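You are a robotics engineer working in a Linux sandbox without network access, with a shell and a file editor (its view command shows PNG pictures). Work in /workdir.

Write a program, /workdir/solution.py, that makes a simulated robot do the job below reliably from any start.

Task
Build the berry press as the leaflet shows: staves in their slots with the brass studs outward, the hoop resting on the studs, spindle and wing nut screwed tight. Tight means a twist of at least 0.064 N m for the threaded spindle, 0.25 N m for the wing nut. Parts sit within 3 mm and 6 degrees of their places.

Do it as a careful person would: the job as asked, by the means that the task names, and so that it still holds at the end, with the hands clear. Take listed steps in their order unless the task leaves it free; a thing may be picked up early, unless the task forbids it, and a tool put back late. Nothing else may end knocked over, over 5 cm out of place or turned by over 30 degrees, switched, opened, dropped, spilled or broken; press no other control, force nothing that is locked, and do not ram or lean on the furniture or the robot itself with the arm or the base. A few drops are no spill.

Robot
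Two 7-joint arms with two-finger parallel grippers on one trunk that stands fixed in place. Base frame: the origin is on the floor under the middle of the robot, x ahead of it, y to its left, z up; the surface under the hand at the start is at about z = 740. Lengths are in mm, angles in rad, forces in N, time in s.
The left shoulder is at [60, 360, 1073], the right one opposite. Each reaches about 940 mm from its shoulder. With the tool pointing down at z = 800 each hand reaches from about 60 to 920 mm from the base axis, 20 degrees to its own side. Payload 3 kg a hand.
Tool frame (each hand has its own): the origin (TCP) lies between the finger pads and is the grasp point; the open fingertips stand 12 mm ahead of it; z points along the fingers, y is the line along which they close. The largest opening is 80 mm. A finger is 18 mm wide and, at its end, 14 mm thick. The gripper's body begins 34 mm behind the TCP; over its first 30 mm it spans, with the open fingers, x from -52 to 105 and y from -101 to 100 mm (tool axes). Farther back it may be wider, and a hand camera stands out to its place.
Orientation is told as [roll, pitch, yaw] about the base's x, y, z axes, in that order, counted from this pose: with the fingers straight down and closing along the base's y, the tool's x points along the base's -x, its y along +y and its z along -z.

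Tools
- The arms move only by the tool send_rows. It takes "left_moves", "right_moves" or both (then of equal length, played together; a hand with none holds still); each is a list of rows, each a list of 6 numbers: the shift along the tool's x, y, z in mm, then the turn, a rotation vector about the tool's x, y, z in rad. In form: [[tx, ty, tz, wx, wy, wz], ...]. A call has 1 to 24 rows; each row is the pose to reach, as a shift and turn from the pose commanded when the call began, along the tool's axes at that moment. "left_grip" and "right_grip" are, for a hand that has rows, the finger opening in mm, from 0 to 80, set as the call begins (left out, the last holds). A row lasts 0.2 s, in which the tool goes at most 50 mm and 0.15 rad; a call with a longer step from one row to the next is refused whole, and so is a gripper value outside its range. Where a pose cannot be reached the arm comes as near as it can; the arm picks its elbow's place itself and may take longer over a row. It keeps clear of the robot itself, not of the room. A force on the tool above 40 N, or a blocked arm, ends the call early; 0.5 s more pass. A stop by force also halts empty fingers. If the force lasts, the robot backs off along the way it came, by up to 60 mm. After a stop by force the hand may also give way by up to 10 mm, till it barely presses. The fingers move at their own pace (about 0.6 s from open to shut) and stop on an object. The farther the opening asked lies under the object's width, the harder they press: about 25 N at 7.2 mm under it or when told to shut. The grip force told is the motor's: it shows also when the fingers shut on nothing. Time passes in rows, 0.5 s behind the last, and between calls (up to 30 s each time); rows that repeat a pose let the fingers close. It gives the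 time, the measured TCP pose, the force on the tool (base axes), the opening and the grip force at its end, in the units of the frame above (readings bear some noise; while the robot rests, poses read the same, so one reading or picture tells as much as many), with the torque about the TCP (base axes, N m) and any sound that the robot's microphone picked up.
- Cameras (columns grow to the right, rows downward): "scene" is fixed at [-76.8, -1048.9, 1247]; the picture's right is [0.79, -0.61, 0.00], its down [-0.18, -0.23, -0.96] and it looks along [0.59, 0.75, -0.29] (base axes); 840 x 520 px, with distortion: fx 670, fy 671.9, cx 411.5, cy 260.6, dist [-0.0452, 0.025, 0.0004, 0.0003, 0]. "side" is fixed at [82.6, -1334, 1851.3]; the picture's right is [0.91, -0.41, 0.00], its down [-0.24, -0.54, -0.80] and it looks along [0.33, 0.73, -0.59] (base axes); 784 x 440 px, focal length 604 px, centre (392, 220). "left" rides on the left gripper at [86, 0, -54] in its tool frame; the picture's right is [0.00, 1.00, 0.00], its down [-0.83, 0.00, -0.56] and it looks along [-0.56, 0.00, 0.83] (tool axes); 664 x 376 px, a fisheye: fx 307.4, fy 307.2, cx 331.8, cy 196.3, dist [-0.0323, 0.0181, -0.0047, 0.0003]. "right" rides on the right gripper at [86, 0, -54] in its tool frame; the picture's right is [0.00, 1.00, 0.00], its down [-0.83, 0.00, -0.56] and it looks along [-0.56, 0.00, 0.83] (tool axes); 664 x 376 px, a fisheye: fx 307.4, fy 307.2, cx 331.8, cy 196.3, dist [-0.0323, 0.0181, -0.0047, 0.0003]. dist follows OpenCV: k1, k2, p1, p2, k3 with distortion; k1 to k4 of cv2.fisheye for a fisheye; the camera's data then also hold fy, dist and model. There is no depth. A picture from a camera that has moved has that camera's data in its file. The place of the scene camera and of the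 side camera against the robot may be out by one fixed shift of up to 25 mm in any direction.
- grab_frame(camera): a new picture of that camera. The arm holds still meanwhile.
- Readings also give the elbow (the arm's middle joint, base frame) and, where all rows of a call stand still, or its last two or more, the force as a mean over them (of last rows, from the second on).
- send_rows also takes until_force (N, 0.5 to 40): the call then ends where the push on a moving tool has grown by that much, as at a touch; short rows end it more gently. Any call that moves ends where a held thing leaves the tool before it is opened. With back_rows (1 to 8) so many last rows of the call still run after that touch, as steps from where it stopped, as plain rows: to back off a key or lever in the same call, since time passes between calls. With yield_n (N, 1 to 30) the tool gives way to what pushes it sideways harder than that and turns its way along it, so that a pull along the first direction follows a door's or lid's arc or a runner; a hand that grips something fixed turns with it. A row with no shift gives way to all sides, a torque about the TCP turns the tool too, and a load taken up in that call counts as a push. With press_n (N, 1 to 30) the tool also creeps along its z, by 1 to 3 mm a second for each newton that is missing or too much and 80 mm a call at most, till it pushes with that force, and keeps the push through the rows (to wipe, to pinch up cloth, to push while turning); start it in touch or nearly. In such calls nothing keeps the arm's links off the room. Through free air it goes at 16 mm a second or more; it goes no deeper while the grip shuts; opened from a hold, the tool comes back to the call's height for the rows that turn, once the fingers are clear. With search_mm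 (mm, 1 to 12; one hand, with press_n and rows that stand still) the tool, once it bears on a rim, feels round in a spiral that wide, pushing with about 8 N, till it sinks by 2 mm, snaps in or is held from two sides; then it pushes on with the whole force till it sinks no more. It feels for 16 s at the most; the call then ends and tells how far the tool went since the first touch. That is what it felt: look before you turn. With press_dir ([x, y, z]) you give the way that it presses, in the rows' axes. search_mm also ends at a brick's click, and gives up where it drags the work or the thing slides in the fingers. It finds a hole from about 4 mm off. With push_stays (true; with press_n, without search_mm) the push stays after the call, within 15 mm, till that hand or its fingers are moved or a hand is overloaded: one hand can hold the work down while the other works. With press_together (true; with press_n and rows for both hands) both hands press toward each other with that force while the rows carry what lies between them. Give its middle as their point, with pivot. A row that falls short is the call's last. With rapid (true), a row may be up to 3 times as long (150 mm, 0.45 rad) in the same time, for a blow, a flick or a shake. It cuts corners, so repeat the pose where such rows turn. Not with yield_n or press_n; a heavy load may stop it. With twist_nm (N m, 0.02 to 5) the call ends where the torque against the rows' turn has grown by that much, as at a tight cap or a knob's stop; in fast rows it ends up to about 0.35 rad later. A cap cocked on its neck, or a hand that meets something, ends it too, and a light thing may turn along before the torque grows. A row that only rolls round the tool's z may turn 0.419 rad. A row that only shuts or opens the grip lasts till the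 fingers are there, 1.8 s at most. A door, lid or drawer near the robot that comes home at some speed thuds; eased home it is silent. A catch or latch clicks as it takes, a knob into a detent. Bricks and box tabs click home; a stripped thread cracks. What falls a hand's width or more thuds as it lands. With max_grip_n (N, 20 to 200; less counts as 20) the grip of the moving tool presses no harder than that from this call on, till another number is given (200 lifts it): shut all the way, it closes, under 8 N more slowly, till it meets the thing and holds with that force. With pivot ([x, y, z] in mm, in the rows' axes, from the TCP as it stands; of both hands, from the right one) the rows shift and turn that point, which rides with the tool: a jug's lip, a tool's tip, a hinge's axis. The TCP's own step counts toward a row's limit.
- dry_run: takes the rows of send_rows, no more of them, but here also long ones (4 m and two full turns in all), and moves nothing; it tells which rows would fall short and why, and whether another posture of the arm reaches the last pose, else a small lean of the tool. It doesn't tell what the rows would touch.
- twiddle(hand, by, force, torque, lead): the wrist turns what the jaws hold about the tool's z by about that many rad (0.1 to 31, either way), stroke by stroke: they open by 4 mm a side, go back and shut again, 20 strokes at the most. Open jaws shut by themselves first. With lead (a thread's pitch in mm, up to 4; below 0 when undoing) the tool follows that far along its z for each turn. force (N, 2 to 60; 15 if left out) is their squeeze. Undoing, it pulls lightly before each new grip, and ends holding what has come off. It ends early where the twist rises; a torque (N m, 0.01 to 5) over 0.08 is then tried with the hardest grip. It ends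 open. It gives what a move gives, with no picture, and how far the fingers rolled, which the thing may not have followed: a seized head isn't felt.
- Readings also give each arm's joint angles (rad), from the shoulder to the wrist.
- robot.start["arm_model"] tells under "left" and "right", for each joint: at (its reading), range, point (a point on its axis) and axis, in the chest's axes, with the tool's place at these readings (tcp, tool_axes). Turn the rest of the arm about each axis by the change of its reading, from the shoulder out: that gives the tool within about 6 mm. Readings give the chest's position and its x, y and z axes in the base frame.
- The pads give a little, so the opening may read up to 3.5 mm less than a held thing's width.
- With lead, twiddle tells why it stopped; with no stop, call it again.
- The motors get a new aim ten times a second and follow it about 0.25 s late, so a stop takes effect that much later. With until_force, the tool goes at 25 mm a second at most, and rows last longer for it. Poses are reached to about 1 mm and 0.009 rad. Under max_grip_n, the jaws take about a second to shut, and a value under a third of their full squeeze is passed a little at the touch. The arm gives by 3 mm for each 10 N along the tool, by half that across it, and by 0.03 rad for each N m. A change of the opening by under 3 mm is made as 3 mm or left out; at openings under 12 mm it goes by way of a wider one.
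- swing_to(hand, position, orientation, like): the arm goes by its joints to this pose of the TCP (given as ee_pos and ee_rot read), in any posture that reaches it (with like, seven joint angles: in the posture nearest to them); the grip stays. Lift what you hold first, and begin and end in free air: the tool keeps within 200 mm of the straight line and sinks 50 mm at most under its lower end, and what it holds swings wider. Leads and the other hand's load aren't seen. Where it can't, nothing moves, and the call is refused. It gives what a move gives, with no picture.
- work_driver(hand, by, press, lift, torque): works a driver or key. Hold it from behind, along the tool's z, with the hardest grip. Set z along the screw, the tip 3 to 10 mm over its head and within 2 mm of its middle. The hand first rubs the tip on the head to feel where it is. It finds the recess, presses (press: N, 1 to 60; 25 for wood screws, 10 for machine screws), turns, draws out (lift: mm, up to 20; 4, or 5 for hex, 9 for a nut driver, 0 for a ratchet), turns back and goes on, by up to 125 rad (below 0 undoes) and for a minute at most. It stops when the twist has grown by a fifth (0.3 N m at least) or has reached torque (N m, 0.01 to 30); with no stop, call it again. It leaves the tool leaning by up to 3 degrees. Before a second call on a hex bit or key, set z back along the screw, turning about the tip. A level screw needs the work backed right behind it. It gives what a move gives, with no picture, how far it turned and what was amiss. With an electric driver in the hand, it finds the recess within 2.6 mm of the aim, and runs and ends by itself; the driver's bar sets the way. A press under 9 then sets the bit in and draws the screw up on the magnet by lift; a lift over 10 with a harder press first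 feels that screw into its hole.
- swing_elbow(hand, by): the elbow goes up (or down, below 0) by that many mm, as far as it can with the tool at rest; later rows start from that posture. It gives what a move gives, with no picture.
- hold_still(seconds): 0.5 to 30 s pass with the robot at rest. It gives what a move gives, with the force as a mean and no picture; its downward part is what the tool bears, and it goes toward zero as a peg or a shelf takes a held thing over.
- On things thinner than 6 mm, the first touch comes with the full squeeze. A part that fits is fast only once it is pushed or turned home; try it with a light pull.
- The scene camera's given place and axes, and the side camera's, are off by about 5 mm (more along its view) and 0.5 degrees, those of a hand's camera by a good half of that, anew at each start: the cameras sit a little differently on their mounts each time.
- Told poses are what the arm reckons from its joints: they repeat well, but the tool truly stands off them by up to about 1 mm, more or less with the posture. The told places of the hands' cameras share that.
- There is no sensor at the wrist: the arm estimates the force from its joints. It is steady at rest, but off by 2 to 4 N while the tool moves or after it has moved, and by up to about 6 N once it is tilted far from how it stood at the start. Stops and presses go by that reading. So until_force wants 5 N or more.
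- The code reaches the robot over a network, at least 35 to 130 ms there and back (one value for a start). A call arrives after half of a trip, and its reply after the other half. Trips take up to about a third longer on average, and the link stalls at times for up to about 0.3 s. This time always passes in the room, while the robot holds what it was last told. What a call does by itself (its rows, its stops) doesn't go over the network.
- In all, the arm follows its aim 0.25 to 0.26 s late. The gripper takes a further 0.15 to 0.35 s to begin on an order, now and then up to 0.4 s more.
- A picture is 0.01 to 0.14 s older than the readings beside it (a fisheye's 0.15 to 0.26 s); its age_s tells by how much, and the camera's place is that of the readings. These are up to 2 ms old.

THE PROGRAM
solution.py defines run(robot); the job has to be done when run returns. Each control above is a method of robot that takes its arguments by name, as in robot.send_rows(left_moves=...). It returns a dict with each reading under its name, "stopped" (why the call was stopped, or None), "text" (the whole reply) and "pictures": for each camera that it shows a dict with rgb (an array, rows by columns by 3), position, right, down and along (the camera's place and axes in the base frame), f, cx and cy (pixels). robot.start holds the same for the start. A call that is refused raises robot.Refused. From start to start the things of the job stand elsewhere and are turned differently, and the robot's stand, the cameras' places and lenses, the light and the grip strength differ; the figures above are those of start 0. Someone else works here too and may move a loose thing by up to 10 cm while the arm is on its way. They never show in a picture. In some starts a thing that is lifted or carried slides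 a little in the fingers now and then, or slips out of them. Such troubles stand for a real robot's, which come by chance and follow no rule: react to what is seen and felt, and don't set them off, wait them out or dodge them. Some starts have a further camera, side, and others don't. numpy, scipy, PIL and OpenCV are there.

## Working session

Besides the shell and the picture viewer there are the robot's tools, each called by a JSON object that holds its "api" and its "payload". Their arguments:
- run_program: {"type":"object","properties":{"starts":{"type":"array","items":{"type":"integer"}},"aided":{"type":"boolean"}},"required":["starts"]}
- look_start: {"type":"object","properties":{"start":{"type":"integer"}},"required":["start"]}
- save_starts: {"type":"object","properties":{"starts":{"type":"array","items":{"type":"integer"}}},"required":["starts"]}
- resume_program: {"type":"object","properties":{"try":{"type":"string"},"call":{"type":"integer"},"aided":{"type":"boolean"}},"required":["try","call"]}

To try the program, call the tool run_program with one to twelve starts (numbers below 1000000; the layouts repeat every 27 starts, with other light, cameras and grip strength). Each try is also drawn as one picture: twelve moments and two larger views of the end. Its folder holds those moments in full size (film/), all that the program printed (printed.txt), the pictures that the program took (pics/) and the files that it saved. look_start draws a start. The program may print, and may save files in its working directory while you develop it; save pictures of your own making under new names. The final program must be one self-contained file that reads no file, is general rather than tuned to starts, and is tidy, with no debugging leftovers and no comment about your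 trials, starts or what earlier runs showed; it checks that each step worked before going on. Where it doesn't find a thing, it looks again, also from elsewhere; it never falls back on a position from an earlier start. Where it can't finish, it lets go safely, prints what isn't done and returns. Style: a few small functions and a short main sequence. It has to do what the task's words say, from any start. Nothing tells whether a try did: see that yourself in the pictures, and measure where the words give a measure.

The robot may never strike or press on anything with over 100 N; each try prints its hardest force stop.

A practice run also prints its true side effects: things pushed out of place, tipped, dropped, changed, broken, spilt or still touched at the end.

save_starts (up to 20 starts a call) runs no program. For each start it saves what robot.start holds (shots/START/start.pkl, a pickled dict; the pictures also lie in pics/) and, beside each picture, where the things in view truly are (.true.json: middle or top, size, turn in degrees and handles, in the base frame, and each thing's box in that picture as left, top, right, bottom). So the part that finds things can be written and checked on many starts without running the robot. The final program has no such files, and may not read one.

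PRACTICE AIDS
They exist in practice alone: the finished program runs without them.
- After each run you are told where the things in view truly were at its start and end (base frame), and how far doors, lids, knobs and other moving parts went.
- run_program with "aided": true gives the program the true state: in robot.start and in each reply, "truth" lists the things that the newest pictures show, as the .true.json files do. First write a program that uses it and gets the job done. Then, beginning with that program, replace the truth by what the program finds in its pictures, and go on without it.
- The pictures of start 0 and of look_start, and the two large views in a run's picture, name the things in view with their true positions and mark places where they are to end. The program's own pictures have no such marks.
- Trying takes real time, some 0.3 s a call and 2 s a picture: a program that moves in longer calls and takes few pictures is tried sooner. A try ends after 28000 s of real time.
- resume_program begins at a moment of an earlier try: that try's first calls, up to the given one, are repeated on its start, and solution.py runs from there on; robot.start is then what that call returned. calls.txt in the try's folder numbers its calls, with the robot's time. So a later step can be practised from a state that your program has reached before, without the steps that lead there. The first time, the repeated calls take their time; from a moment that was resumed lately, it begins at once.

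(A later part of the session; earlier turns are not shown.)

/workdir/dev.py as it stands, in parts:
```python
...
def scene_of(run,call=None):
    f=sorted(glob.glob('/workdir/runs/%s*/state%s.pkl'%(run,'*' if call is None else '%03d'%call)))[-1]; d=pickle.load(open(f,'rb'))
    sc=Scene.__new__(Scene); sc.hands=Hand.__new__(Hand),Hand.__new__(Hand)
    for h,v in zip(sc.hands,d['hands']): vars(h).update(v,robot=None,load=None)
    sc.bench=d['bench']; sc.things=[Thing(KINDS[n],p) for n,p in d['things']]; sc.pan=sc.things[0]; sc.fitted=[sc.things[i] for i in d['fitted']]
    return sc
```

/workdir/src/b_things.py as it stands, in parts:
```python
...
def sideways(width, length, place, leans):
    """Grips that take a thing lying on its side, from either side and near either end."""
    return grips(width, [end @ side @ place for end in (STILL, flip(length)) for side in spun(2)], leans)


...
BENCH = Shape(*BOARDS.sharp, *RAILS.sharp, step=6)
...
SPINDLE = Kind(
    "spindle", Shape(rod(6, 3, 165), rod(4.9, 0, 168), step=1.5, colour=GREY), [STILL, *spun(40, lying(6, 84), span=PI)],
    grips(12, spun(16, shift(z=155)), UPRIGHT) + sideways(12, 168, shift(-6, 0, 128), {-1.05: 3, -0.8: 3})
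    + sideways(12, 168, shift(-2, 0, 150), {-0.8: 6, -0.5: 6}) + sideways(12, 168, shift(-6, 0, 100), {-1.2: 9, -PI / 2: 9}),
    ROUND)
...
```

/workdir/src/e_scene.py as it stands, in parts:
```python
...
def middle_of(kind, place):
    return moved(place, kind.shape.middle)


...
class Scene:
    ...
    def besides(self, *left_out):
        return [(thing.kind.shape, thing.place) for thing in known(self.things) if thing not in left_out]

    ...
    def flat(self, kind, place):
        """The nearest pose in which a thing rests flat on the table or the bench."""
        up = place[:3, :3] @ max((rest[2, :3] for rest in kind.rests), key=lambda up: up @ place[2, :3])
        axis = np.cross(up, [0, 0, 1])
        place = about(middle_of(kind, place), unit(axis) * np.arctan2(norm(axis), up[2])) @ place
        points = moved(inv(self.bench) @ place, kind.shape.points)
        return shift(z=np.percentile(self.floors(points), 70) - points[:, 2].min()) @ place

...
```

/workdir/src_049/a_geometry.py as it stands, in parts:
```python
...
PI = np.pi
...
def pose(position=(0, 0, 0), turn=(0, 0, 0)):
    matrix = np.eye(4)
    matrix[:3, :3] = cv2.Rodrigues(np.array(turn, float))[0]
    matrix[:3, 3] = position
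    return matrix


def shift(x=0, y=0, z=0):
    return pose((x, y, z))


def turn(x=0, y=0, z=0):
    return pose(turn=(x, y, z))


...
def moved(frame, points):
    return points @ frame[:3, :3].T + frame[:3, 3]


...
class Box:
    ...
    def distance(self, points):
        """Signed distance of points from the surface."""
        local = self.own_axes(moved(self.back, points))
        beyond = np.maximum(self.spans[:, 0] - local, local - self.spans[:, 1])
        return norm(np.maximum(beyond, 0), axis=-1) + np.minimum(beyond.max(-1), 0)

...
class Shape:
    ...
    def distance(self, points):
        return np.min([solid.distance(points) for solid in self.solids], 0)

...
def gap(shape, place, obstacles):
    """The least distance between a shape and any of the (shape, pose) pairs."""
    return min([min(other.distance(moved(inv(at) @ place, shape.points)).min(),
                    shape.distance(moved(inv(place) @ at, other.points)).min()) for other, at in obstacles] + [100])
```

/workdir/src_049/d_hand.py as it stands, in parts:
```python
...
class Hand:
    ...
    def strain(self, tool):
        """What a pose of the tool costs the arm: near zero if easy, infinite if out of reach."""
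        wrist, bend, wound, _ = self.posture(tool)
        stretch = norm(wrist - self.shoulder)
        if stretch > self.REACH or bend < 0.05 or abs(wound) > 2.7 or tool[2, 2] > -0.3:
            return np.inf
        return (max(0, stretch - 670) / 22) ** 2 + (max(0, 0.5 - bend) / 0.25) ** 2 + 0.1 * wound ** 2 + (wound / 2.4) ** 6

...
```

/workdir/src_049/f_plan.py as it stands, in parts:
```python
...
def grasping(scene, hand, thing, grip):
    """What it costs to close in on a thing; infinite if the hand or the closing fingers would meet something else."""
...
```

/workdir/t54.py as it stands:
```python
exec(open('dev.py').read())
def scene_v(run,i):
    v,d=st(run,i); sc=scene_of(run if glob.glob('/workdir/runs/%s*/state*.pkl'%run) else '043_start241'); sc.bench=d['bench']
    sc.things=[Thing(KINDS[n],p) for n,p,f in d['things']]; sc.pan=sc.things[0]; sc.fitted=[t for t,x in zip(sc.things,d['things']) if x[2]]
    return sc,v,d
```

{"api": "run_program", "payload": {"starts": [282,283,284,285,286,287,288,289,290,291,292,293]}}

```text
start 282: the program ran to its end; ended at 350 s after 147 calls; force stops 0; side effects: none; picture: runs/053_start282/film.png
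truly, at the start (base frame, mm): berry press pan middle [795.0, 39.0, 767.0], turned -85.0 degrees; oak stave middle [614.0, 419.0, 800.0], turned -90.0 degrees; oak stave middle [614.0, 367.0, 800.0], turned -90.0 degrees; oak stave middle [614.0, 315.0, 800.0], turned -90.0 degrees; oak stave middle [614.0, 263.0, 800.0], turned -90.0 degrees; oak stave middle [614.0, 211.0, 800.0], turned -90.0 degrees; oak stave middle [674.0, 419.0, 800.0], turned -90.0 degrees; oak stave middle [674.0, 367.0, 800.0], turned -90.0 degrees; oak stave middle [674.0, 315.0, 800.0], turned -90.0 degrees; oak stave middle [674.0, 263.0, 800.0], turned -90.0 degrees; oak stave middle [674.0, 211.0, 800.0], turned -90.0 degrees; steel hoop middle [800.0, 315.0, 758.0], turned -90.0 degrees; strainer disc middle [835.0, -130.0, 761.0], turned -90.0 degrees; return spring middle [750.0, -315.0, 778.0], turned -90.0 degrees; pressure plate middle [715.0, -132.0, 765.0], turned -90.0 degrees; dark spacer middle [798.0, -376.0, 753.0], turned 103.0 degrees
truly, at the end (base frame, mm): berry press pan middle [610.0, 49.0, 767.0], turned -84.0 degrees; oak stave middle [614.0, 419.0, 800.0], turned -90.0 degrees; oak stave middle [614.0, 367.0, 800.0], turned -90.0 degrees; oak stave middle [614.0, 315.0, 800.0], turned -90.0 degrees; oak stave middle [614.0, 263.0, 800.0], turned -90.0 degrees; oak stave middle [614.0, 211.0, 800.0], turned -90.0 degrees; oak stave middle [674.0, 419.0, 800.0], turned -90.0 degrees; oak stave middle [674.0, 367.0, 800.0], turned -90.0 degrees; oak stave middle [674.0, 315.0, 800.0], turned -90.0 degrees; oak stave middle [674.0, 263.0, 800.0], turned -90.0 degrees; oak stave middle [674.0, 211.0, 800.0], turned -90.0 degrees; steel hoop middle [800.0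, 315.0, 758.0], turned -90.0 degrees; strainer disc middle [626.0, 51.0, 785.0], turned -84.0 degrees; return spring middle [750.0, -315.0, 778.0], turned -90.0 degrees; pressure plate middle [715.0, -132.0, 765.0], turned -90.0 degrees; dark spacer middle [798.0, -376.0, 753.0], turned 103.0 degrees

start 283: the program ran to its end; ended at 344 s after 135 calls; force stops 0; side effects: none; picture: runs/053_start283/film.png
truly, at the start (base frame, mm): berry press pan middle [826.0, 32.0, 767.0], turned -92.0 degrees; oak stave middle [614.0, 419.0, 800.0], turned -90.0 degrees; oak stave middle [614.0, 367.0, 800.0], turned -90.0 degrees; oak stave middle [614.0, 315.0, 800.0], turned -90.0 degrees; oak stave middle [614.0, 263.0, 800.0], turned -90.0 degrees; oak stave middle [614.0, 211.0, 800.0], turned -90.0 degrees; oak stave middle [674.0, 419.0, 800.0], turned -90.0 degrees; oak stave middle [674.0, 367.0, 800.0], turned -90.0 degrees; oak stave middle [674.0, 315.0, 800.0], turned -90.0 degrees; oak stave middle [674.0, 263.0, 800.0], turned -90.0 degrees; oak stave middle [674.0, 211.0, 800.0], turned -90.0 degrees; steel hoop middle [800.0, 315.0, 758.0], turned -90.0 degrees; strainer disc middle [835.0, -130.0, 761.0], turned -90.0 degrees; return spring middle [606.0, -245.0, 778.0], turned 105.0 degrees; pressure plate middle [715.0, -132.0, 765.0], turned -90.0 degrees; dark spacer middle [790.0, -375.0, 753.0], turned -125.0 degrees
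truly, at the end (base frame, mm): berry press pan middle [609.0, 52.0, 767.0], turned -90.0 degrees; oak stave middle [614.0, 419.0, 800.0], turned -90.0 degrees; oak stave middle [614.0, 367.0, 800.0], turned -90.0 degrees; oak stave middle [614.0, 315.0, 800.0], turned -90.0 degrees; oak stave middle [614.0, 263.0, 800.0], turned -90.0 degrees; oak stave middle [614.0, 211.0, 800.0], turned -90.0 degrees; oak stave middle [674.0, 419.0, 800.0], turned -90.0 degrees; oak stave middle [674.0, 367.0, 800.0], turned -90.0 degrees; oak stave middle [674.0, 315.0, 800.0], turned -90.0 degrees; oak stave middle [674.0, 263.0, 800.0], turned -90.0 degrees; oak stave middle [674.0, 211.0, 800.0], turned -90.0 degrees; steel hoop middle [800.0, 315.0, 758.0], turned -90.0 degrees; strainer disc middle [625.0, 51.0, 785.0], turned -89.0 degrees; return spring middle [606.0, -245.0, 778.0], turned 105.0 degrees; pressure plate middle [715.0, -132.0, 765.0], turned -90.0 degrees; dark spacer middle [790.0, -375.0, 753.0], turned -125.0 degrees

start 284: the program ran to its end; ended at 358 s after 144 calls; force stops 0; side effects: none; picture: runs/053_start284/film.png
truly, at the start (base frame, mm): berry press pan middle [806.0, -35.0, 767.0], turned -89.0 degrees; oak stave middle [615.0, 312.0, 800.0], turned -90.0 degrees; oak stave middle [615.0, 260.0, 800.0], turned -90.0 degrees; oak stave middle [615.0, 208.0, 800.0], turned -90.0 degrees; oak stave middle [615.0, 156.0, 800.0], turned -90.0 degrees; oak stave middle [615.0, 104.0, 800.0], turned -90.0 degrees; oak stave middle [675.0, 312.0, 800.0], turned -90.0 degrees; oak stave middle [675.0, 260.0, 800.0], turned -90.0 degrees; oak stave middle [675.0, 208.0, 800.0], turned -90.0 degrees; oak stave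 middle [675.0, 156.0, 800.0], turned -90.0 degrees; oak stave middle [675.0, 104.0, 800.0], turned -90.0 degrees; steel hoop middle [801.0, 208.0, 758.0], turned -90.0 degrees; strainer disc middle [832.0, -199.0, 761.0], turned 176.0 degrees; return spring middle [776.0, -442.0, 778.0], turned 121.0 degrees; pressure plate middle [715.0, -239.0, 765.0], turned -90.0 degrees; dark spacer middle [835.0, -340.0, 758.0], turned -90.0 degrees
truly, at the end (base frame, mm): berry press pan middle [612.0, -25.0, 767.0], turned -89.0 degrees; oak stave middle [615.0, 312.0, 800.0], turned -90.0 degrees; oak stave middle [615.0, 260.0, 800.0], turned -90.0 degrees; oak stave middle [615.0, 208.0, 800.0], turned -90.0 degrees; oak stave middle [615.0, 156.0, 800.0], turned -90.0 degrees; oak stave middle [615.0, 104.0, 800.0], turned -90.0 degrees; oak stave middle [675.0, 312.0, 800.0], turned -90.0 degrees; oak stave middle [675.0, 260.0, 800.0], turned -90.0 degrees; oak stave middle [675.0, 208.0, 800.0], turned -90.0 degrees; oak stave middle [675.0, 156.0, 800.0], turned -90.0 degrees; oak stave middle [675.0, 104.0, 800.0], turned -90.0 degrees; steel hoop middle [801.0, 208.0, 758.0], turned -90.0 degrees; strainer disc middle [627.0, -24.0, 785.0], turned 146.0 degrees; return spring middle [776.0, -442.0, 778.0], turned 121.0 degrees; pressure plate middle [715.0, -239.0, 765.0], turned -90.0 degrees; dark spacer middle [835.0, -340.0, 758.0], turned -90.0 degrees

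start 285: the program ran to its end; ended at 532 s after 256 calls; force stops 0; side effects: none; picture: runs/053_start285/film.png
truly, at the start (base frame, mm): berry press pan middle [817.0, -39.0, 767.0], turned -93.0 degrees; oak stave middle [614.0, 319.0, 800.0], turned -90.0 degrees; oak stave middle [614.0, 267.0, 800.0], turned -90.0 degrees; oak stave middle [614.0, 215.0, 800.0], turned -90.0 degrees; oak stave middle [614.0, 163.0, 800.0], turned -90.0 degrees; oak stave middle [614.0, 111.0, 800.0], turned -90.0 degrees; oak stave middle [674.0, 319.0, 800.0], turned -90.0 degrees; oak stave middle [674.0, 267.0, 800.0], turned -90.0 degrees; oak stave middle [674.0, 215.0, 800.0], turned -90.0 degrees; oak stave middle [674.0, 163.0, 800.0], turned -90.0 degrees; oak stave middle [674.0, 111.0, 800.0], turned -90.0 degrees; steel hoop middle [800.0, 215.0, 758.0], turned -90.0 degrees; strainer disc middle [898.0, -204.0, 759.0], turned 156.0 degrees; return spring middle [591.0, -365.0, 778.0], turned 37.0 degrees; pressure plate middle [715.0, -232.0, 765.0], turned -90.0 degrees; dark spacer middle [823.0, -474.0, 753.0], turned -99.0 degrees
truly, at the end (base frame, mm): berry press pan middle [609.0, -16.0, 767.0], turned -92.0 degrees; oak stave middle [614.0, 319.0, 800.0], turned -90.0 degrees; oak stave middle [614.0, 267.0, 800.0], turned -90.0 degrees; oak stave middle [614.0, 215.0, 800.0], turned -90.0 degrees; oak stave middle [614.0, 163.0, 800.0], turned -90.0 degrees; oak stave middle [614.0, 111.0, 800.0], turned -90.0 degrees; oak stave middle [674.0, 319.0, 800.0], turned -90.0 degrees; oak stave middle [674.0, 267.0, 800.0], turned -90.0 degrees; oak stave middle [674.0, 215.0, 800.0], turned -90.0 degrees; oak stave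 middle [674.0, 163.0, 800.0], turned -90.0 degrees; oak stave middle [674.0, 111.0, 800.0], turned -90.0 degrees; steel hoop middle [800.0, 215.0, 758.0], turned -90.0 degrees; strainer disc middle [625.0, -18.0, 785.0], turned 111.0 degrees; return spring middle [591.0, -364.0, 778.0], turned 37.0 degrees; pressure plate middle [715.0, -231.0, 765.0], turned -90.0 degrees; dark spacer middle [823.0, -474.0, 753.0], turned -99.0 degrees

start 286: the program ran to its end; ended at 385 s after 171 calls; force stops 0; side effects: none; picture: runs/053_start286/film.png
truly, at the start (base frame, mm): berry press pan middle [798.0, -4.0, 767.0], turned -97.0 degrees; oak stave middle [614.0, 369.0, 800.0], turned -90.0 degrees; oak stave middle [614.0, 317.0, 800.0], turned -90.0 degrees; oak stave middle [614.0, 265.0, 800.0], turned -90.0 degrees; oak stave middle [614.0, 213.0, 800.0], turned -90.0 degrees; oak stave middle [614.0, 161.0, 800.0], turned -90.0 degrees; oak stave middle [674.0, 369.0, 800.0], turned -90.0 degrees; oak stave middle [674.0, 317.0, 800.0], turned -90.0 degrees; oak stave middle [674.0, 265.0, 800.0], turned -90.0 degrees; oak stave middle [674.0, 213.0, 800.0], turned -90.0 degrees; oak stave middle [674.0, 161.0, 800.0], turned -90.0 degrees; steel hoop middle [800.0, 265.0, 758.0], turned -90.0 degrees; strainer disc middle [835.0, -180.0, 761.0], turned -90.0 degrees; return spring middle [938.0, -301.0, 751.0], turned -90.0 degrees; pressure plate middle [715.0, -182.0, 765.0], turned -90.0 degrees; dark spacer middle [835.0, -283.0, 758.0], turned -90.0 degrees
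truly, at the end (base frame, mm): berry press pan middle [613.0, 32.0, 767.0], turned -97.0 degrees; oak stave middle [614.0, 369.0, 800.0], turned -90.0 degrees; oak stave middle [614.0, 317.0, 800.0], turned -90.0 degrees; oak stave middle [614.0, 265.0, 800.0], turned -90.0 degrees; oak stave middle [614.0, 213.0, 800.0], turned -90.0 degrees; oak stave middle [614.0, 161.0, 800.0], turned -90.0 degrees; oak stave middle [674.0, 369.0, 800.0], turned -90.0 degrees; oak stave middle [674.0, 317.0, 800.0], turned -90.0 degrees; oak stave middle [674.0, 265.0, 800.0], turned -90.0 degrees; oak stave middle [674.0, 213.0, 800.0], turned -90.0 degrees; oak stave middle [674.0, 161.0, 800.0], turned -90.0 degrees; steel hoop middle [800.0, 265.0, 758.0], turned -90.0 degrees; strainer disc middle [629.0, 30.0, 785.0], turned -96.0 degrees; return spring middle [938.0, -301.0, 751.0], turned -90.0 degrees; pressure plate middle [715.0, -182.0, 765.0], turned -90.0 degrees; dark spacer middle [835.0, -283.0, 758.0], turned -90.0 degrees

start 287: the program ran to its end; ended at 414 s after 225 calls; force stops 0; side effects: none; picture: runs/053_start287/film.png
truly, at the start (base frame, mm): berry press pan middle [825.0, -47.0, 767.0], turned -91.0 degrees; oak stave middle [646.0, 333.0, 800.0], turned -92.0 degrees; oak stave middle [645.0, 281.0, 800.0], turned -92.0 degrees; oak stave middle [643.0, 229.0, 800.0], turned -92.0 degrees; oak stave middle [641.0, 178.0, 800.0], turned -92.0 degrees; oak stave middle [640.0, 126.0, 800.0], turned -92.0 degrees; oak stave middle [706.0, 332.0, 800.0], turned -92.0 degrees; oak stave middle [705.0, 280.0, 800.0], turned -92.0 degrees; oak stave middle [703.0, 228.0, 800.0], turned -92.0 degrees; oak stave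 middle [701.0, 176.0, 800.0], turned -92.0 degrees; oak stave middle [700.0, 124.0, 800.0], turned -92.0 degrees; steel hoop middle [829.0, 224.0, 758.0], turned -92.0 degrees; strainer disc middle [850.0, -222.0, 761.0], turned -92.0 degrees; return spring middle [567.0, -254.0, 751.0], turned 91.0 degrees; pressure plate middle [730.0, -220.0, 765.0], turned -92.0 degrees; dark spacer middle [847.0, -325.0, 758.0], turned -92.0 degrees
truly, at the end (base frame, mm): berry press pan middle [632.0, -3.0, 767.0], turned -97.0 degrees; oak stave middle [646.0, 333.0, 800.0], turned -92.0 degrees; oak stave middle [645.0, 281.0, 800.0], turned -92.0 degrees; oak stave middle [643.0, 229.0, 800.0], turned -92.0 degrees; oak stave middle [641.0, 178.0, 800.0], turned -92.0 degrees; oak stave middle [640.0, 126.0, 800.0], turned -92.0 degrees; oak stave middle [706.0, 332.0, 800.0], turned -92.0 degrees; oak stave middle [705.0, 280.0, 800.0], turned -92.0 degrees; oak stave middle [703.0, 228.0, 800.0], turned -92.0 degrees; oak stave middle [701.0, 176.0, 800.0], turned -92.0 degrees; oak stave middle [700.0, 124.0, 800.0], turned -92.0 degrees; steel hoop middle [829.0, 224.0, 758.0], turned -92.0 degrees; strainer disc middle [850.0, -222.0, 761.0], turned -92.0 degrees; return spring middle [567.0, -254.0, 751.0], turned 91.0 degrees; pressure plate middle [730.0, -221.0, 765.0], turned -92.0 degrees; dark spacer middle [898.0, -329.0, 758.0], turned -96.0 degrees
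Not finished: no hand can get at the spindle. Still to fit: 1 x spindle, 1 x strainer disc

start 288: the program ran to its end; ended at 387 s after 172 calls; force stops 0; side effects: none; picture: runs/053_start288/film.png
truly, at the start (base frame, mm): berry press pan middle [796.0, 43.0, 767.0], turned -94.0 degrees; oak stave middle [616.0, 418.0, 800.0], turned -91.0 degrees; oak stave middle [615.0, 366.0, 800.0], turned -91.0 degrees; oak stave middle [614.0, 314.0, 800.0], turned -91.0 degrees; oak stave middle [613.0, 262.0, 800.0], turned -91.0 degrees; oak stave middle [611.0, 210.0, 800.0], turned -91.0 degrees; oak stave middle [676.0, 416.0, 800.0], turned -91.0 degrees; oak stave middle [675.0, 364.0, 800.0], turned -91.0 degrees; oak stave middle [674.0, 312.0, 800.0], turned -91.0 degrees; oak stave middle [673.0, 260.0, 800.0], turned -91.0 degrees; oak stave middle [671.0, 208.0, 800.0], turned -91.0 degrees; steel hoop middle [800.0, 309.0, 758.0], turned -91.0 degrees; strainer disc middle [824.0, -137.0, 761.0], turned -91.0 degrees; return spring middle [733.0, -399.0, 751.0], turned 176.0 degrees; pressure plate middle [590.0, -87.0, 765.0], turned -24.0 degrees; dark spacer middle [821.0, -240.0, 758.0], turned -91.0 degrees
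truly, at the end (base frame, mm): berry press pan middle [603.0, 62.0, 767.0], turned -94.0 degrees; oak stave middle [616.0, 418.0, 800.0], turned -91.0 degrees; oak stave middle [615.0, 366.0, 800.0], turned -91.0 degrees; oak stave middle [614.0, 314.0, 800.0], turned -91.0 degrees; oak stave middle [613.0, 262.0, 800.0], turned -91.0 degrees; oak stave middle [611.0, 210.0, 800.0], turned -91.0 degrees; oak stave middle [676.0, 416.0, 800.0], turned -91.0 degrees; oak stave middle [675.0, 364.0, 800.0], turned -91.0 degrees; oak stave middle [674.0, 312.0, 800.0], turned -91.0 degrees; oak stave middle [673.0, 260.0, 800.0], turned -91.0 degrees; oak stave middle [671.0, 208.0, 800.0], turned -91.0 degrees; steel hoop middle [800.0, 309.0, 758.0], turned -91.0 degrees; strainer disc middle [618.0, 62.0, 785.0], turned -98.0 degrees; return spring middle [733.0, -399.0, 751.0], turned 176.0 degrees; pressure plate middle [590.0, -87.0, 765.0], turned -24.0 degrees; dark spacer middle [821.0, -240.0, 758.0], turned -91.0 degrees

start 289: the program ran to its end; ended at 421 s after 187 calls; force stops 0; side effects: none; picture: runs/053_start289/film.png
truly, at the start (base frame, mm): berry press pan middle [790.0, 34.0, 767.0], turned -90.0 degrees; oak stave middle [605.0, 404.0, 800.0], turned -89.0 degrees; oak stave middle [606.0, 352.0, 800.0], turned -89.0 degrees; oak stave middle [606.0, 300.0, 800.0], turned -89.0 degrees; oak stave middle [607.0, 248.0, 800.0], turned -89.0 degrees; oak stave middle [608.0, 196.0, 800.0], turned -89.0 degrees; oak stave middle [665.0, 405.0, 800.0], turned -89.0 degrees; oak stave middle [666.0, 353.0, 800.0], turned -89.0 degrees; oak stave middle [666.0, 301.0, 800.0], turned -89.0 degrees; oak stave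 middle [667.0, 249.0, 800.0], turned -89.0 degrees; oak stave middle [668.0, 197.0, 800.0], turned -89.0 degrees; steel hoop middle [792.0, 304.0, 758.0], turned -89.0 degrees; strainer disc middle [917.0, -140.0, 757.0], turned -92.0 degrees; return spring middle [762.0, -108.0, 778.0], turned 93.0 degrees; pressure plate middle [581.0, -96.0, 764.0], turned 33.0 degrees; dark spacer middle [837.0, -244.0, 758.0], turned -89.0 degrees
truly, at the end (base frame, mm): berry press pan middle [617.0, 50.0, 767.0], turned -91.0 degrees; oak stave middle [605.0, 404.0, 800.0], turned -89.0 degrees; oak stave middle [606.0, 352.0, 800.0], turned -89.0 degrees; oak stave middle [606.0, 300.0, 800.0], turned -89.0 degrees; oak stave middle [607.0, 248.0, 800.0], turned -89.0 degrees; oak stave middle [608.0, 196.0, 800.0], turned -89.0 degrees; oak stave middle [665.0, 405.0, 800.0], turned -89.0 degrees; oak stave middle [666.0, 353.0, 800.0], turned -89.0 degrees; oak stave middle [666.0, 301.0, 800.0], turned -89.0 degrees; oak stave middle [667.0, 249.0, 800.0], turned -89.0 degrees; oak stave middle [668.0, 197.0, 800.0], turned -89.0 degrees; steel hoop middle [792.0, 304.0, 758.0], turned -89.0 degrees; strainer disc middle [633.0, 50.0, 785.0], turned -142.0 degrees; return spring middle [762.0, -108.0, 778.0], turned 93.0 degrees; pressure plate middle [581.0, -96.0, 764.0], turned 33.0 degrees; dark spacer middle [837.0, -244.0, 758.0], turned -89.0 degrees

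start 290: the program ran to its end; ended at 467 s after 201 calls; force stops 0; side effects: none; picture: runs/053_start290/film.png
truly, at the start (base frame, mm): berry press pan middle [805.0, 148.0, 767.0], turned -87.0 degrees; oak stave middle [613.0, 511.0, 800.0], turned -90.0 degrees; oak stave middle [613.0, 459.0, 800.0], turned -90.0 degrees; oak stave middle [614.0, 407.0, 800.0], turned -90.0 degrees; oak stave middle [614.0, 355.0, 800.0], turned -90.0 degrees; oak stave middle [614.0, 303.0, 800.0], turned -90.0 degrees; oak stave middle [673.0, 511.0, 800.0], turned -90.0 degrees; oak stave middle [673.0, 459.0, 800.0], turned -90.0 degrees; oak stave middle [674.0, 407.0, 800.0], turned -90.0 degrees; oak stave middle [674.0, 355.0, 800.0], turned -90.0 degrees; oak stave middle [674.0, 303.0, 800.0], turned -90.0 degrees; steel hoop middle [800.0, 408.0, 758.0], turned -90.0 degrees; strainer disc middle [838.0, -36.0, 761.0], turned -90.0 degrees; return spring middle [770.0, -296.0, 751.0], turned -178.0 degrees; pressure plate middle [615.0, 15.0, 765.0], turned 104.0 degrees; dark spacer middle [839.0, -139.0, 758.0], turned -90.0 degrees
truly, at the end (base frame, mm): berry press pan middle [611.0, 165.0, 767.0], turned -86.0 degrees; oak stave middle [613.0, 511.0, 800.0], turned -90.0 degrees; oak stave middle [613.0, 459.0, 800.0], turned -90.0 degrees; oak stave middle [614.0, 407.0, 800.0], turned -90.0 degrees; oak stave middle [614.0, 355.0, 800.0], turned -90.0 degrees; oak stave middle [614.0, 303.0, 800.0], turned -90.0 degrees; oak stave middle [673.0, 511.0, 800.0], turned -90.0 degrees; oak stave middle [673.0, 459.0, 800.0], turned -90.0 degrees; oak stave middle [674.0, 407.0, 800.0], turned -90.0 degrees; oak stave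 middle [674.0, 355.0, 800.0], turned -90.0 degrees; oak stave middle [674.0, 303.0, 800.0], turned -90.0 degrees; steel hoop middle [800.0, 408.0, 758.0], turned -90.0 degrees; strainer disc middle [628.0, 166.0, 785.0], turned -108.0 degrees; return spring middle [770.0, -296.0, 751.0], turned -178.0 degrees; pressure plate middle [606.0, 12.0, 765.0], turned 94.0 degrees; dark spacer middle [839.0, -139.0, 758.0], turned -90.0 degrees

start 291: the program ran to its end; ended at 363 s after 143 calls; force stops 0; side effects: none; picture: runs/053_start291/film.png
truly, at the start (base frame, mm): berry press pan middle [820.0, -99.0, 767.0], turned -91.0 degrees; oak stave middle [618.0, 256.0, 800.0], turned -88.0 degrees; oak stave middle [620.0, 204.0, 800.0], turned -88.0 degrees; oak stave middle [621.0, 152.0, 800.0], turned -88.0 degrees; oak stave middle [623.0, 100.0, 800.0], turned -88.0 degrees; oak stave middle [624.0, 48.0, 800.0], turned -88.0 degrees; oak stave middle [678.0, 258.0, 800.0], turned -88.0 degrees; oak stave middle [680.0, 206.0, 800.0], turned -88.0 degrees; oak stave middle [681.0, 154.0, 800.0], turned -88.0 degrees; oak stave middle [683.0, 102.0, 800.0], turned -88.0 degrees; oak stave middle [684.0, 50.0, 800.0], turned -88.0 degrees; steel hoop middle [807.0, 157.0, 758.0], turned -88.0 degrees; strainer disc middle [854.0, -287.0, 761.0], turned -88.0 degrees; return spring middle [651.0, -398.0, 778.0], turned 62.0 degrees; pressure plate middle [734.0, -292.0, 765.0], turned -88.0 degrees; dark spacer middle [857.0, -390.0, 758.0], turned -88.0 degrees
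truly, at the end (base frame, mm): berry press pan middle [622.0, -80.0, 767.0], turned -92.0 degrees; oak stave middle [618.0, 256.0, 800.0], turned -88.0 degrees; oak stave middle [620.0, 204.0, 800.0], turned -88.0 degrees; oak stave middle [621.0, 152.0, 800.0], turned -88.0 degrees; oak stave middle [623.0, 100.0, 800.0], turned -88.0 degrees; oak stave middle [624.0, 48.0, 800.0], turned -88.0 degrees; oak stave middle [678.0, 258.0, 800.0], turned -88.0 degrees; oak stave middle [680.0, 206.0, 800.0], turned -88.0 degrees; oak stave middle [681.0, 154.0, 800.0], turned -88.0 degrees; oak stave middle [683.0, 102.0, 800.0], turned -88.0 degrees; oak stave middle [684.0, 50.0, 800.0], turned -88.0 degrees; steel hoop middle [807.0, 157.0, 758.0], turned -88.0 degrees; strainer disc middle [639.0, -80.0, 785.0], turned -93.0 degrees; return spring middle [651.0, -398.0, 778.0], turned 62.0 degrees; pressure plate middle [734.0, -292.0, 765.0], turned -88.0 degrees; dark spacer middle [857.0, -390.0, 758.0], turned -88.0 degrees

start 292: the program ran to its end; ended at 354 s after 144 calls; force stops 0; side effects: none; picture: runs/053_start292/film.png
truly, at the start (base frame, mm): berry press pan middle [814.0, -52.0, 767.0], turned -83.0 degrees; oak stave middle [648.0, 320.0, 800.0], turned -91.0 degrees; oak stave middle [646.0, 268.0, 800.0], turned -91.0 degrees; oak stave middle [645.0, 216.0, 800.0], turned -91.0 degrees; oak stave middle [644.0, 164.0, 800.0], turned -91.0 degrees; oak stave middle [643.0, 112.0, 800.0], turned -91.0 degrees; oak stave middle [708.0, 319.0, 800.0], turned -91.0 degrees; oak stave middle [706.0, 267.0, 800.0], turned -91.0 degrees; oak stave middle [705.0, 215.0, 800.0], turned -91.0 degrees; oak stave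 middle [704.0, 163.0, 800.0], turned -91.0 degrees; oak stave middle [703.0, 111.0, 800.0], turned -91.0 degrees; steel hoop middle [831.0, 212.0, 758.0], turned -91.0 degrees; strainer disc middle [857.0, -234.0, 761.0], turned -91.0 degrees; return spring middle [608.0, -423.0, 778.0], turned -29.0 degrees; pressure plate middle [737.0, -233.0, 765.0], turned -91.0 degrees; dark spacer middle [854.0, -337.0, 758.0], turned -91.0 degrees
truly, at the end (base frame, mm): berry press pan middle [634.0, -18.0, 767.0], turned -90.0 degrees; oak stave middle [648.0, 320.0, 800.0], turned -91.0 degrees; oak stave middle [646.0, 268.0, 800.0], turned -91.0 degrees; oak stave middle [645.0, 216.0, 800.0], turned -91.0 degrees; oak stave middle [644.0, 164.0, 800.0], turned -91.0 degrees; oak stave middle [643.0, 112.0, 800.0], turned -91.0 degrees; oak stave middle [708.0, 319.0, 800.0], turned -91.0 degrees; oak stave middle [706.0, 267.0, 800.0], turned -91.0 degrees; oak stave middle [705.0, 215.0, 800.0], turned -91.0 degrees; oak stave middle [704.0, 163.0, 800.0], turned -91.0 degrees; oak stave middle [703.0, 111.0, 800.0], turned -91.0 degrees; steel hoop middle [831.0, 212.0, 758.0], turned -91.0 degrees; strainer disc middle [651.0, -18.0, 785.0], turned -94.0 degrees; return spring middle [608.0, -423.0, 778.0], turned -29.0 degrees; pressure plate middle [737.0, -233.0, 765.0], turned -91.0 degrees; dark spacer middle [854.0, -337.0, 758.0], turned -91.0 degrees

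start 293: the program ran to its end; ended at 413 s after 215 calls; force stops 1, the hardest at 40 N; side effects: none; picture: runs/053_start293/film.png
truly, at the start (base frame, mm): berry press pan middle [830.0, -45.0, 767.0], turned -96.0 degrees; oak stave middle [632.0, 314.0, 800.0], turned -90.0 degrees; oak stave middle [632.0, 262.0, 800.0], turned -90.0 degrees; oak stave middle [632.0, 210.0, 800.0], turned -90.0 degrees; oak stave middle [632.0, 158.0, 800.0], turned -90.0 degrees; oak stave middle [632.0, 106.0, 800.0], turned -90.0 degrees; oak stave middle [692.0, 314.0, 800.0], turned -90.0 degrees; oak stave middle [692.0, 262.0, 800.0], turned -90.0 degrees; oak stave middle [692.0, 210.0, 800.0], turned -90.0 degrees; oak stave middle [692.0, 158.0, 800.0], turned -90.0 degrees; oak stave middle [692.0, 106.0, 800.0], turned -90.0 degrees; steel hoop middle [818.0, 210.0, 758.0], turned -90.0 degrees; strainer disc middle [852.0, -235.0, 761.0], turned -90.0 degrees; return spring middle [738.0, -190.0, 778.0], turned 72.0 degrees; pressure plate middle [600.0, -177.0, 763.0], turned -171.0 degrees; dark spacer middle [852.0, -338.0, 758.0], turned -90.0 degrees
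truly, at the end (base frame, mm): berry press pan middle [630.0, -22.0, 767.0], turned -96.0 degrees; oak stave middle [632.0, 314.0, 800.0], turned -90.0 degrees; oak stave middle [632.0, 262.0, 800.0], turned -90.0 degrees; oak stave middle [632.0, 210.0, 800.0], turned -90.0 degrees; oak stave middle [632.0, 158.0, 800.0], turned -90.0 degrees; oak stave middle [632.0, 106.0, 800.0], turned -90.0 degrees; oak stave middle [692.0, 314.0, 800.0], turned -90.0 degrees; oak stave middle [692.0, 262.0, 800.0], turned -90.0 degrees; oak stave middle [692.0, 210.0, 800.0], turned -90.0 degrees; oak stave middle [692.0, 158.0, 800.0], turned -90.0 degrees; oak stave middle [692.0, 106.0, 800.0], turned -90.0 degrees; steel hoop middle [818.0, 210.0, 758.0], turned -90.0 degrees; strainer disc middle [852.0, -235.0, 761.0], turned -90.0 degrees; return spring middle [738.0, -190.0, 778.0], turned 72.0 degrees; pressure plate middle [600.0, -177.0, 763.0], turned -171.0 degrees; dark spacer middle [852.0, -338.0, 758.0], turned -90.0 degrees
Not finished: no hand can get at the spindle. Still to fit: 1 x spindle, 1 x strainer disc
```

```bash
cd /workdir; for s in 282 283 284 285 286 287 288 289 290 291 292 293; do echo "## $s"; sed -n '/MODE/p;/=== spindle/,/=== strainer/p' runs/053_start$s/log.txt | grep -E "MODE|FORCED|SOUND|plan spindle|twid|INSPECT|lowered|CONFIRM|LOST|STOPOV|PUSH|SET DOWN|40 N" | sed -E 's/ +/ /g; s/\[([0-9]+) [0-9]+s\]/\1/; s/ wound.*//; s/\{.*//; s/the twist at the wrist rose to the//' | cut -c1-150 | uniq | head -24; done
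```

```text
## 282
0 MODE slide
82 plan spindle right cost 1.2 at [ 845. -310. 749.] lean 0.25>0.25
92 FORCED SLIDE 5.7
100 SOUND -6.2
110 lowered True height 1.0
114 INSPECT v23 True 0.97/0.79
122 ! twid r [625.8, 50.7, 918.2] [1.3, -0.9, -0.3] 19.6 
123 ! twid r  torque asked for [625.8, 50.9, 916.1] [0.3, 1.1, 0.9] 19.4 
127 INSPECT v24 True 0.98/0.81
## 283
0 MODE none
70 plan spindle right cost 1.2 at [ 845. -309. 750.] lean 0.25>0.25
85 SOUND 0.1
94 lowered True height -0.5
98 INSPECT v20 True 0.97/0.81
106 ! twid r [624.8, 51.8, 918.7] [0.0, -0.2, 0.6] 19.6 
107 ! twid r  torque asked for [624.6, 52.2, 916.6] [-1.0, 0.3, -0.4] 19.6 
111 INSPECT v21 True 0.96/0.86
## 284
0 MODE slide
71 plan spindle right cost 1.3 at [ 846. -417. 750.] lean 0.25>0.25
81 FORCED SLIDE 5.0
89 SOUND -5.4
98 lowered True height -0.6
102 INSPECT v20 True 0.98/0.66
110 ! twid r [627.9, -23.9, 919.4] [-0.7, 1.4, -0.2] 19.6 
111 ! twid r  torque asked for [627.9, -24.1, 916.8] [0.6, 0.0, 0.5] 19.3 
115 INSPECT v21 True 0.98/0.76
## 285
0 MODE rim
95 plan spindle right cost 1.3 at [ 844. -409. 749.] lean 0.25>0.25
110 SOUND 1.1
130 lowered True height -1.3
132 FORCED RIM
139 INSPECT v29 False 0.98/0.25
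153 CONFIRM v30 spindle True 0.50 0.58 [ 754. -147. 742.] axis [0.96 0.27 0. ] from [618. -14. 862.]
153 plan spindle NONE
153 STOPOVERS 2 [ 619.2 -270.2 754.8 34.7 85.1 -34.7] cpu 3
153 plan spindle right cost 13.7 at [ 673. -170. 742.] lean 0.00>0.00
169 SET DOWN [ 597.8 -308. 754.8 11.3 89.5 -11.3]
169 plan spindle right cost 8.1 at [ 598. -308. 755.] lean 0.52>1.05
184 SOUND -2.4
215 lowered True height -0.1
219 INSPECT v40 True 0.98/0.80
228 ! twid r [624.9, -17.4, 920.1] [1.1, 1.6, 0.9] 19.5 
229 ! twid r  torque asked for [624.7, -17.5, 918.7] [-0.7, 2.5, 0.5] 19.6 
233 INSPECT v41 True 0.97/0.79
## 286
0 MODE carry
83 plan spindle right cost 1.2 at [ 845. -362. 749.] lean 0.25>0.25
91 FORCED DROP [696. -93. 863.]
93 lowered True height 95.3
94 LOST
106 CONFIRM v21 spindle True 0.60 0.66 [695. -93. 824.] axis [0. 0. 1.] from [696. -91. 823.]
110 plan spindle right cost 0.2 at [695. -93. 740.] lean 0.00>0.00
125 SOUND -1.7
131 lowered True height 0.5
135 INSPECT v28 True 0.96/0.81
142 ! twid r [628.6, 30.2, 920.2] [0.8, 1.4, -0.5] 19.4 
143 ! twid r  torque asked for [628.8, 29.7, 918.4] [1.1, 0.2, -0.2] 19.4 
147 INSPECT v29 True 0.97/0.82
## 287
0 MODE carry
83 plan spindle right cost 1.3 at [ 853. -403. 749.] lean 0.25>0.25
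91 FORCED DROP [ 765. -238. 864.]
93 lowered True height 95.3
94 LOST
106 CONFIRM v21 spindle True 0.53 0.68 [ 862. -299. 755.] axis [-1. 0.06 0. ] from [ 767. -235. 833.]
110 plan spindle NONE
110 STOPOVERS 0 None cpu 0
110 plan spindle NONE
122 CONFIRM v25 spindle True 0.52 0.63 [ 861. -298. 756.] axis [ 1. -0.06 -0. ] from [ 862. -299. 755.]
122 plan spindle NONE
122 STOPOVERS 0 None cpu 0
122 plan spindle NONE
122 PUSH ways 9 [[90.0, 0.0, 0.0], [-60.0, 0.0, 0.0]] cpu 1
140 CONFIRM v28 spindle True 0.53 0.67 [1018. -158. 746.] axis [-0.2 0.98 -0. ] from [ 951. -298. 756.]
140 PUSHED True [1018. -158. 746.]
140 plan spindle NONE
140 STOPOVERS 0 None cpu 0
140 plan spindle NONE
140 PUSH ways 0 [] cpu 0
140 PUSHED False [1018. -158. 746.]
152 CONFIRM v31 spindle True 0.52 0.63 [1020. -158. 744.] axis [ 0.17 -0.99 0.02] from [1018. -158. 746.]
152 plan spindle NONE
152 STOPOVERS 0 None cpu 0
## 288
0 MODE carry
82 plan spindle right cost 0.8 at [ 827. -318. 749.] lean 0.00>0.00
90 FORCED DROP [ 743. -162. 863.]
92 lowered True height 94.5
93 LOST
105 CONFIRM v21 spindle True 0.54 0.73 [ 743. -164. 834.] axis [0.01 0. 1. ] from [ 743. -161. 833.]
109 plan spindle right cost 0.1 at [ 743. -164. 750.] lean 0.01>0.00
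124 SOUND -1.7
131 lowered True height -0.7
135 INSPECT v28 True 0.96/0.85
143 ! twid r [619.2, 61.1, 919.4] [-0.5, 1.2, 1.1] 19.5 
144 ! twid r  torque asked for [619.3, 60.9, 918.0] [-0.2, -0.3, 1.0] 19.5 
148 INSPECT v29 True 0.96/0.84
## 289
0 MODE carry
94 plan spindle right cost 1.2 at [ 845. -322. 748.] lean 0.25>0.25
102 FORCED DROP [ 764. -174. 863.]
104 lowered True height 93.5
105 LOST
117 CONFIRM v24 spindle True 0.65 0.77 [ 761. -178. 835.] axis [0.01 0. 1. ] from [ 765. -173. 832.]
121 plan spindle right cost 0.1 at [ 761. -178. 751.] lean 0.01>0.00
136 SOUND -1.6
145 lowered True height -0.4
149 INSPECT v31 True 0.95/0.73
154 ! twid r [632.4, 50.4, 918.8] [-0.4, -1.7, 1.3] 19.5 
155 ! twid r  torque asked for [632.9, 49.2, 918.2] [-1.3, -0.2, -0.3] 19.5 
159 INSPECT v32 True 0.96/0.84
## 290
0 MODE carry
82 plan spindle right cost 1.4 at [ 850. -217. 749.] lean 0.25>0.25
90 FORCED DROP [670. 85. 864.]
92 lowered True height 95.2
93 LOST
106 CONFIRM v21 spindle True 0.52 0.71 [766. -38. 756.] axis [ 0.28 0.96 -0. ] from [672. 87. 823.]
111 plan spindle NONE
111 STOPOVERS 1 [707. -17.9 754.9 80.9 61. -80.9] cpu 3
111 plan spindle right cost 14.7 at [790. 43. 756.] lean 0.00>0.00
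127 SET DOWN [707. -17.9 754.9 80.9 61. -80.9]
127 plan spindle right cost 11.7 at [708. -18. 755.] lean 0.52>1.05
144 SOUND -0.7
154 lowered True height -0.9
158 INSPECT v30 True 0.98/0.80
168 ! twid r [627.4, 165.5, 918.3] [-1.3, 1.1, -0.5] 19.4 
169 ! twid r  torque asked for [627.3, 165.6, 917.2] [-0.4, 0.9, -1.5] 19.6 
173 INSPECT v31 True 0.97/0.89
## 291
0 MODE slide
71 plan spindle right cost 1.7 at [ 867. -468. 748.] lean 0.25>0.25
81 FORCED SLIDE 4.4
89 SOUND -4.4
100 lowered True height -0.7
104 INSPECT v20 True 0.97/0.74
109 ! twid r [638.2, -79.7, 918.9] [-0.8, -1.7, 0.7] 19.6 
110 ! twid r  torque asked for [639.0, -80.9, 916.8] [1.2, -1.6, -0.7] 19.6 
114 INSPECT v21 True 0.98/0.87
## 292
0 MODE none
83 plan spindle right cost 1.4 at [ 860. -416. 748.] lean 0.25>0.25
98 SOUND -1.2
107 lowered True height 1.1
111 INSPECT v23 True 0.97/0.73
119 ! twid r [651.0, -20.3, 918.4] [-1.4, 0.9, -0.6] 19.5 
120 ! twid r  torque asked for [650.8, -19.7, 916.3] [-0.1, -0.3, -2.3] 19.5 
124 INSPECT v24 True 0.97/0.62
## 293
0 MODE carry
71 plan spindle right cost 1.4 at [ 862. -417. 749.] lean 0.25>0.25
79 FORCED DROP [ 714. -159. 863.]
81 lowered True height 94.7
82 LOST
94 CONFIRM v18 spindle True 0.56 0.70 [760. -74. 746.] axis [0.48 0.88 0. ] from [ 716. -156. 823.]
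98 plan spindle NONE
98 STOPOVERS 0 None cpu 0
98 plan spindle NONE
110 CONFIRM v22 spindle True 0.52 0.63 [760. -74. 746.] axis [ 0.48 0.88 -0. ] from [760. -74. 746.]
110 plan spindle NONE
110 STOPOVERS 0 None cpu 0
110 plan spindle NONE
110 PUSH ways 24 [[90.0, 0.0, 0.0], [130.0, 0.0, 0.0]] cpu 1
114 ! send r F passed its limit at 40 N (the readings are from after the stop) [762.3, -123.3, 766.2] [-1.2, -0.4, 4.6] 0.0 stopped in row 7 (right ha
127 CONFIRM v25 spindle True 0.52 0.59 [1022. 15. 753.] axis [-0.02 1. 0.04] from [850. -74. 746.]
127 PUSHED True [1022. 15. 753.]
127 plan spindle NONE
127 STOPOVERS 0 None cpu 0
127 plan spindle NONE
127 PUSH ways 0 [] cpu 0
127 PUSHED False [1022. 15. 753.]
141 CONFIRM v28 spindle True 0.44 0.50 [1126. -74. 788.] axis [ 0.74 0.6 -0.3 ] from [1022. 15. 753.]
141 plan spindle NONE
```

```bash
cd /workdir && cat > t102.py <<'EOF'
from t54 import *
rng=np.random.default_rng(int(sys.argv[1]))
base=list(SPINDLE.grips)
more=base+[g for z in (100,130,162) for g in sideways(12,168,shift(-6,0,z),{-0.8:10,-1.2:10,-PI/2:10,-1.95:11,-2.35:12})]
more2=more+[g for z in (100,130,162) for r in (-0.35,0.35) for g in sideways(12,168,turn(z=r)@shift(-2,0,z),{-0.8:12,-1.2:12,-PI/2:12,-1.95:13})]
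def can(sc,th,gs):
    return any(h.strain(th.place@g.tool)<np.inf and grasping(sc,h,th,g)<np.inf for h in sc.hands for g in gs)
for run,i in (('053_start287',24),('053_start293',21)):
    sc,v,d=scene_v(run,i); th=[t for t in sc.things if t.kind is SPINDLE][0]
    print(run,th.place is not None and [can(sc,th,g) for g in (base,more,more2)])
res=[]
for s in range(282,294):
    f=sorted(glob.glob(f'runs/053_start{s}/state*.pkl'))[0]; sc=scene_of(f'053_start{s}',int(f[-7:-4])); th=[t for t in sc.things if t.kind is SPINDLE][0]; home=th.place.copy(); n=0
    while n<6:
        foot=home[:3,3]+(sc.pan.place-home)[:3,3]*rng.choice([0,0,0,rng.uniform()])+np.r_[rng.normal(0,25,2),0]; a=rng.uniform(0,2*PI)
        p=sc.flat(SPINDLE,pose(foot)@turn(z=a)@turn(y=PI/2)@shift(z=rng.uniform(0,60)))
        if gap(SPINDLE.shape,p,sc.besides(th))<0 or BENCH.distance(moved(inv(sc.bench)@p,SPINDLE.shape.points)).min()<-1: continue
        th.place=p; n+=1; res.append([can(sc,th,g) for g in (base,more,more2)])
        if not res[-1][2]: print(s,np.round(moved(inv(sc.bench),middle_of(SPINDLE,p))),np.round(middle_of(SPINDLE,p)),np.round(p[:2,2],1),'reach',any(h.strain(p@g.tool)<np.inf for h in sc.hands for g in more2))
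print(np.mean(res,0),len(res))
EOF
(python3 t102.py 0 > v/o0.txt &  python3 t102.py 1 > v/o1.txt; wait); cat v/o0.txt; tail -n +3 v/o1.txt
```

```text
053_start287 [False, True, True]
053_start293 [False, False, False]
282 [ 175. -485.    6.] [ 914. -435.  745.] [ 0.4 -0.9] reach True
282 [ 251. -430.    6.] [ 990. -380.  745.] [ 0.9 -0.4] reach True
282 [ 270. -360.    6.] [1010. -310.  745.] [ 1. -0.] reach True
282 [ 257. -244.    6.] [ 997. -194.  745.] [0.9 0.5] reach False
284 [ 235. -296.    6.] [ 976. -353.  746.] [0.8 0.5] reach True
285 [ 37. -10.   6.] [775. -59. 745.] [0.4 0.9] reach True
285 [ 239. -291.    6.] [ 978. -339.  745.] [0.9 0.5] reach True
285 [ 211. -256.    6.] [ 950. -304.  745.] [0.6 0.8] reach True
287 [ 147. -232.   16.] [ 900. -276.  755.] [0.3 0.9] reach True
287 [-7.  5.  6.] [755. -34. 745.] [0.7 0.7] reach True
289 [ 284. -316.    6.] [1024. -275.  744.] [ 1. -0.] reach False
289 [ 45. -52.   6.] [781. -15. 744.] [0.6 0.8] reach True
291 [ 169. -252.   16.] [ 928. -358.  754.] [0.5 0.8] reach True
291 [ 236. -379.    6.] [ 998. -484.  744.] [1.  0.1] reach True
291 [ 161. -258.   16.] [ 920. -364.  754.] [0.4 0.9] reach True
292 [ 157. -247.   16.] [ 915. -304.  754.] [0.5 0.9] reach True
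293 [ 165. -277.   16.] [ 922. -334.  755.] [0.7 0.7] reach True
293 [ 261. -319.    6.] [1018. -376.  745.] [0.9 0.4] reach False
293 [  92. -499.    6.] [ 848. -555.  745.] [-0.4 -0.9] reach True
[0.611 0.708 0.736] 72
285 [ 249. -314.    6.] [ 988. -363.  745.] [0.9 0.5] reach True
285 [ 246. -299.    6.] [ 985. -347.  745.] [0.9 0.4] reach True
285 [ 221. -237.    6.] [ 960. -285.  745.] [0.7 0.7] reach True
286 [ 263. -439.    6.] [1003. -441.  745.] [ 0.9 -0.3] reach True
287 [ 243. -347.    6.] [ 991. -394.  745.] [1.  0.3] reach True
288 [-3. 40.  6.] [730.  85. 745.] [0.5 0.9] reach True
288 [ 181. -439.    6.] [ 901. -399.  745.] [ 0.2 -1. ] reach True
290 [ 246. -380.    6.] [ 991. -236.  745.] [ 0.9 -0.5] reach True
290 [ 110. -489.    6.] [ 856. -346.  745.] [ 0.1 -1. ] reach True
290 [ 187. -505.    6.] [ 933. -362.  745.] [ 0.3 -1. ] reach False
291 [ 235. -316.    6.] [ 995. -421.  744.] [0.9 0.5] reach True
292 [  83. -521.    6.] [ 835. -576.  744.] [-0.2 -1. ] reach True
293 [ 141. -226.   16.] [ 898. -282.  755.] [0.2 1. ] reach True
293 [ 269. -449.    6.] [1026. -506.  745.] [ 0.9 -0.4] reach False
[0.667 0.778 0.806] 72
```

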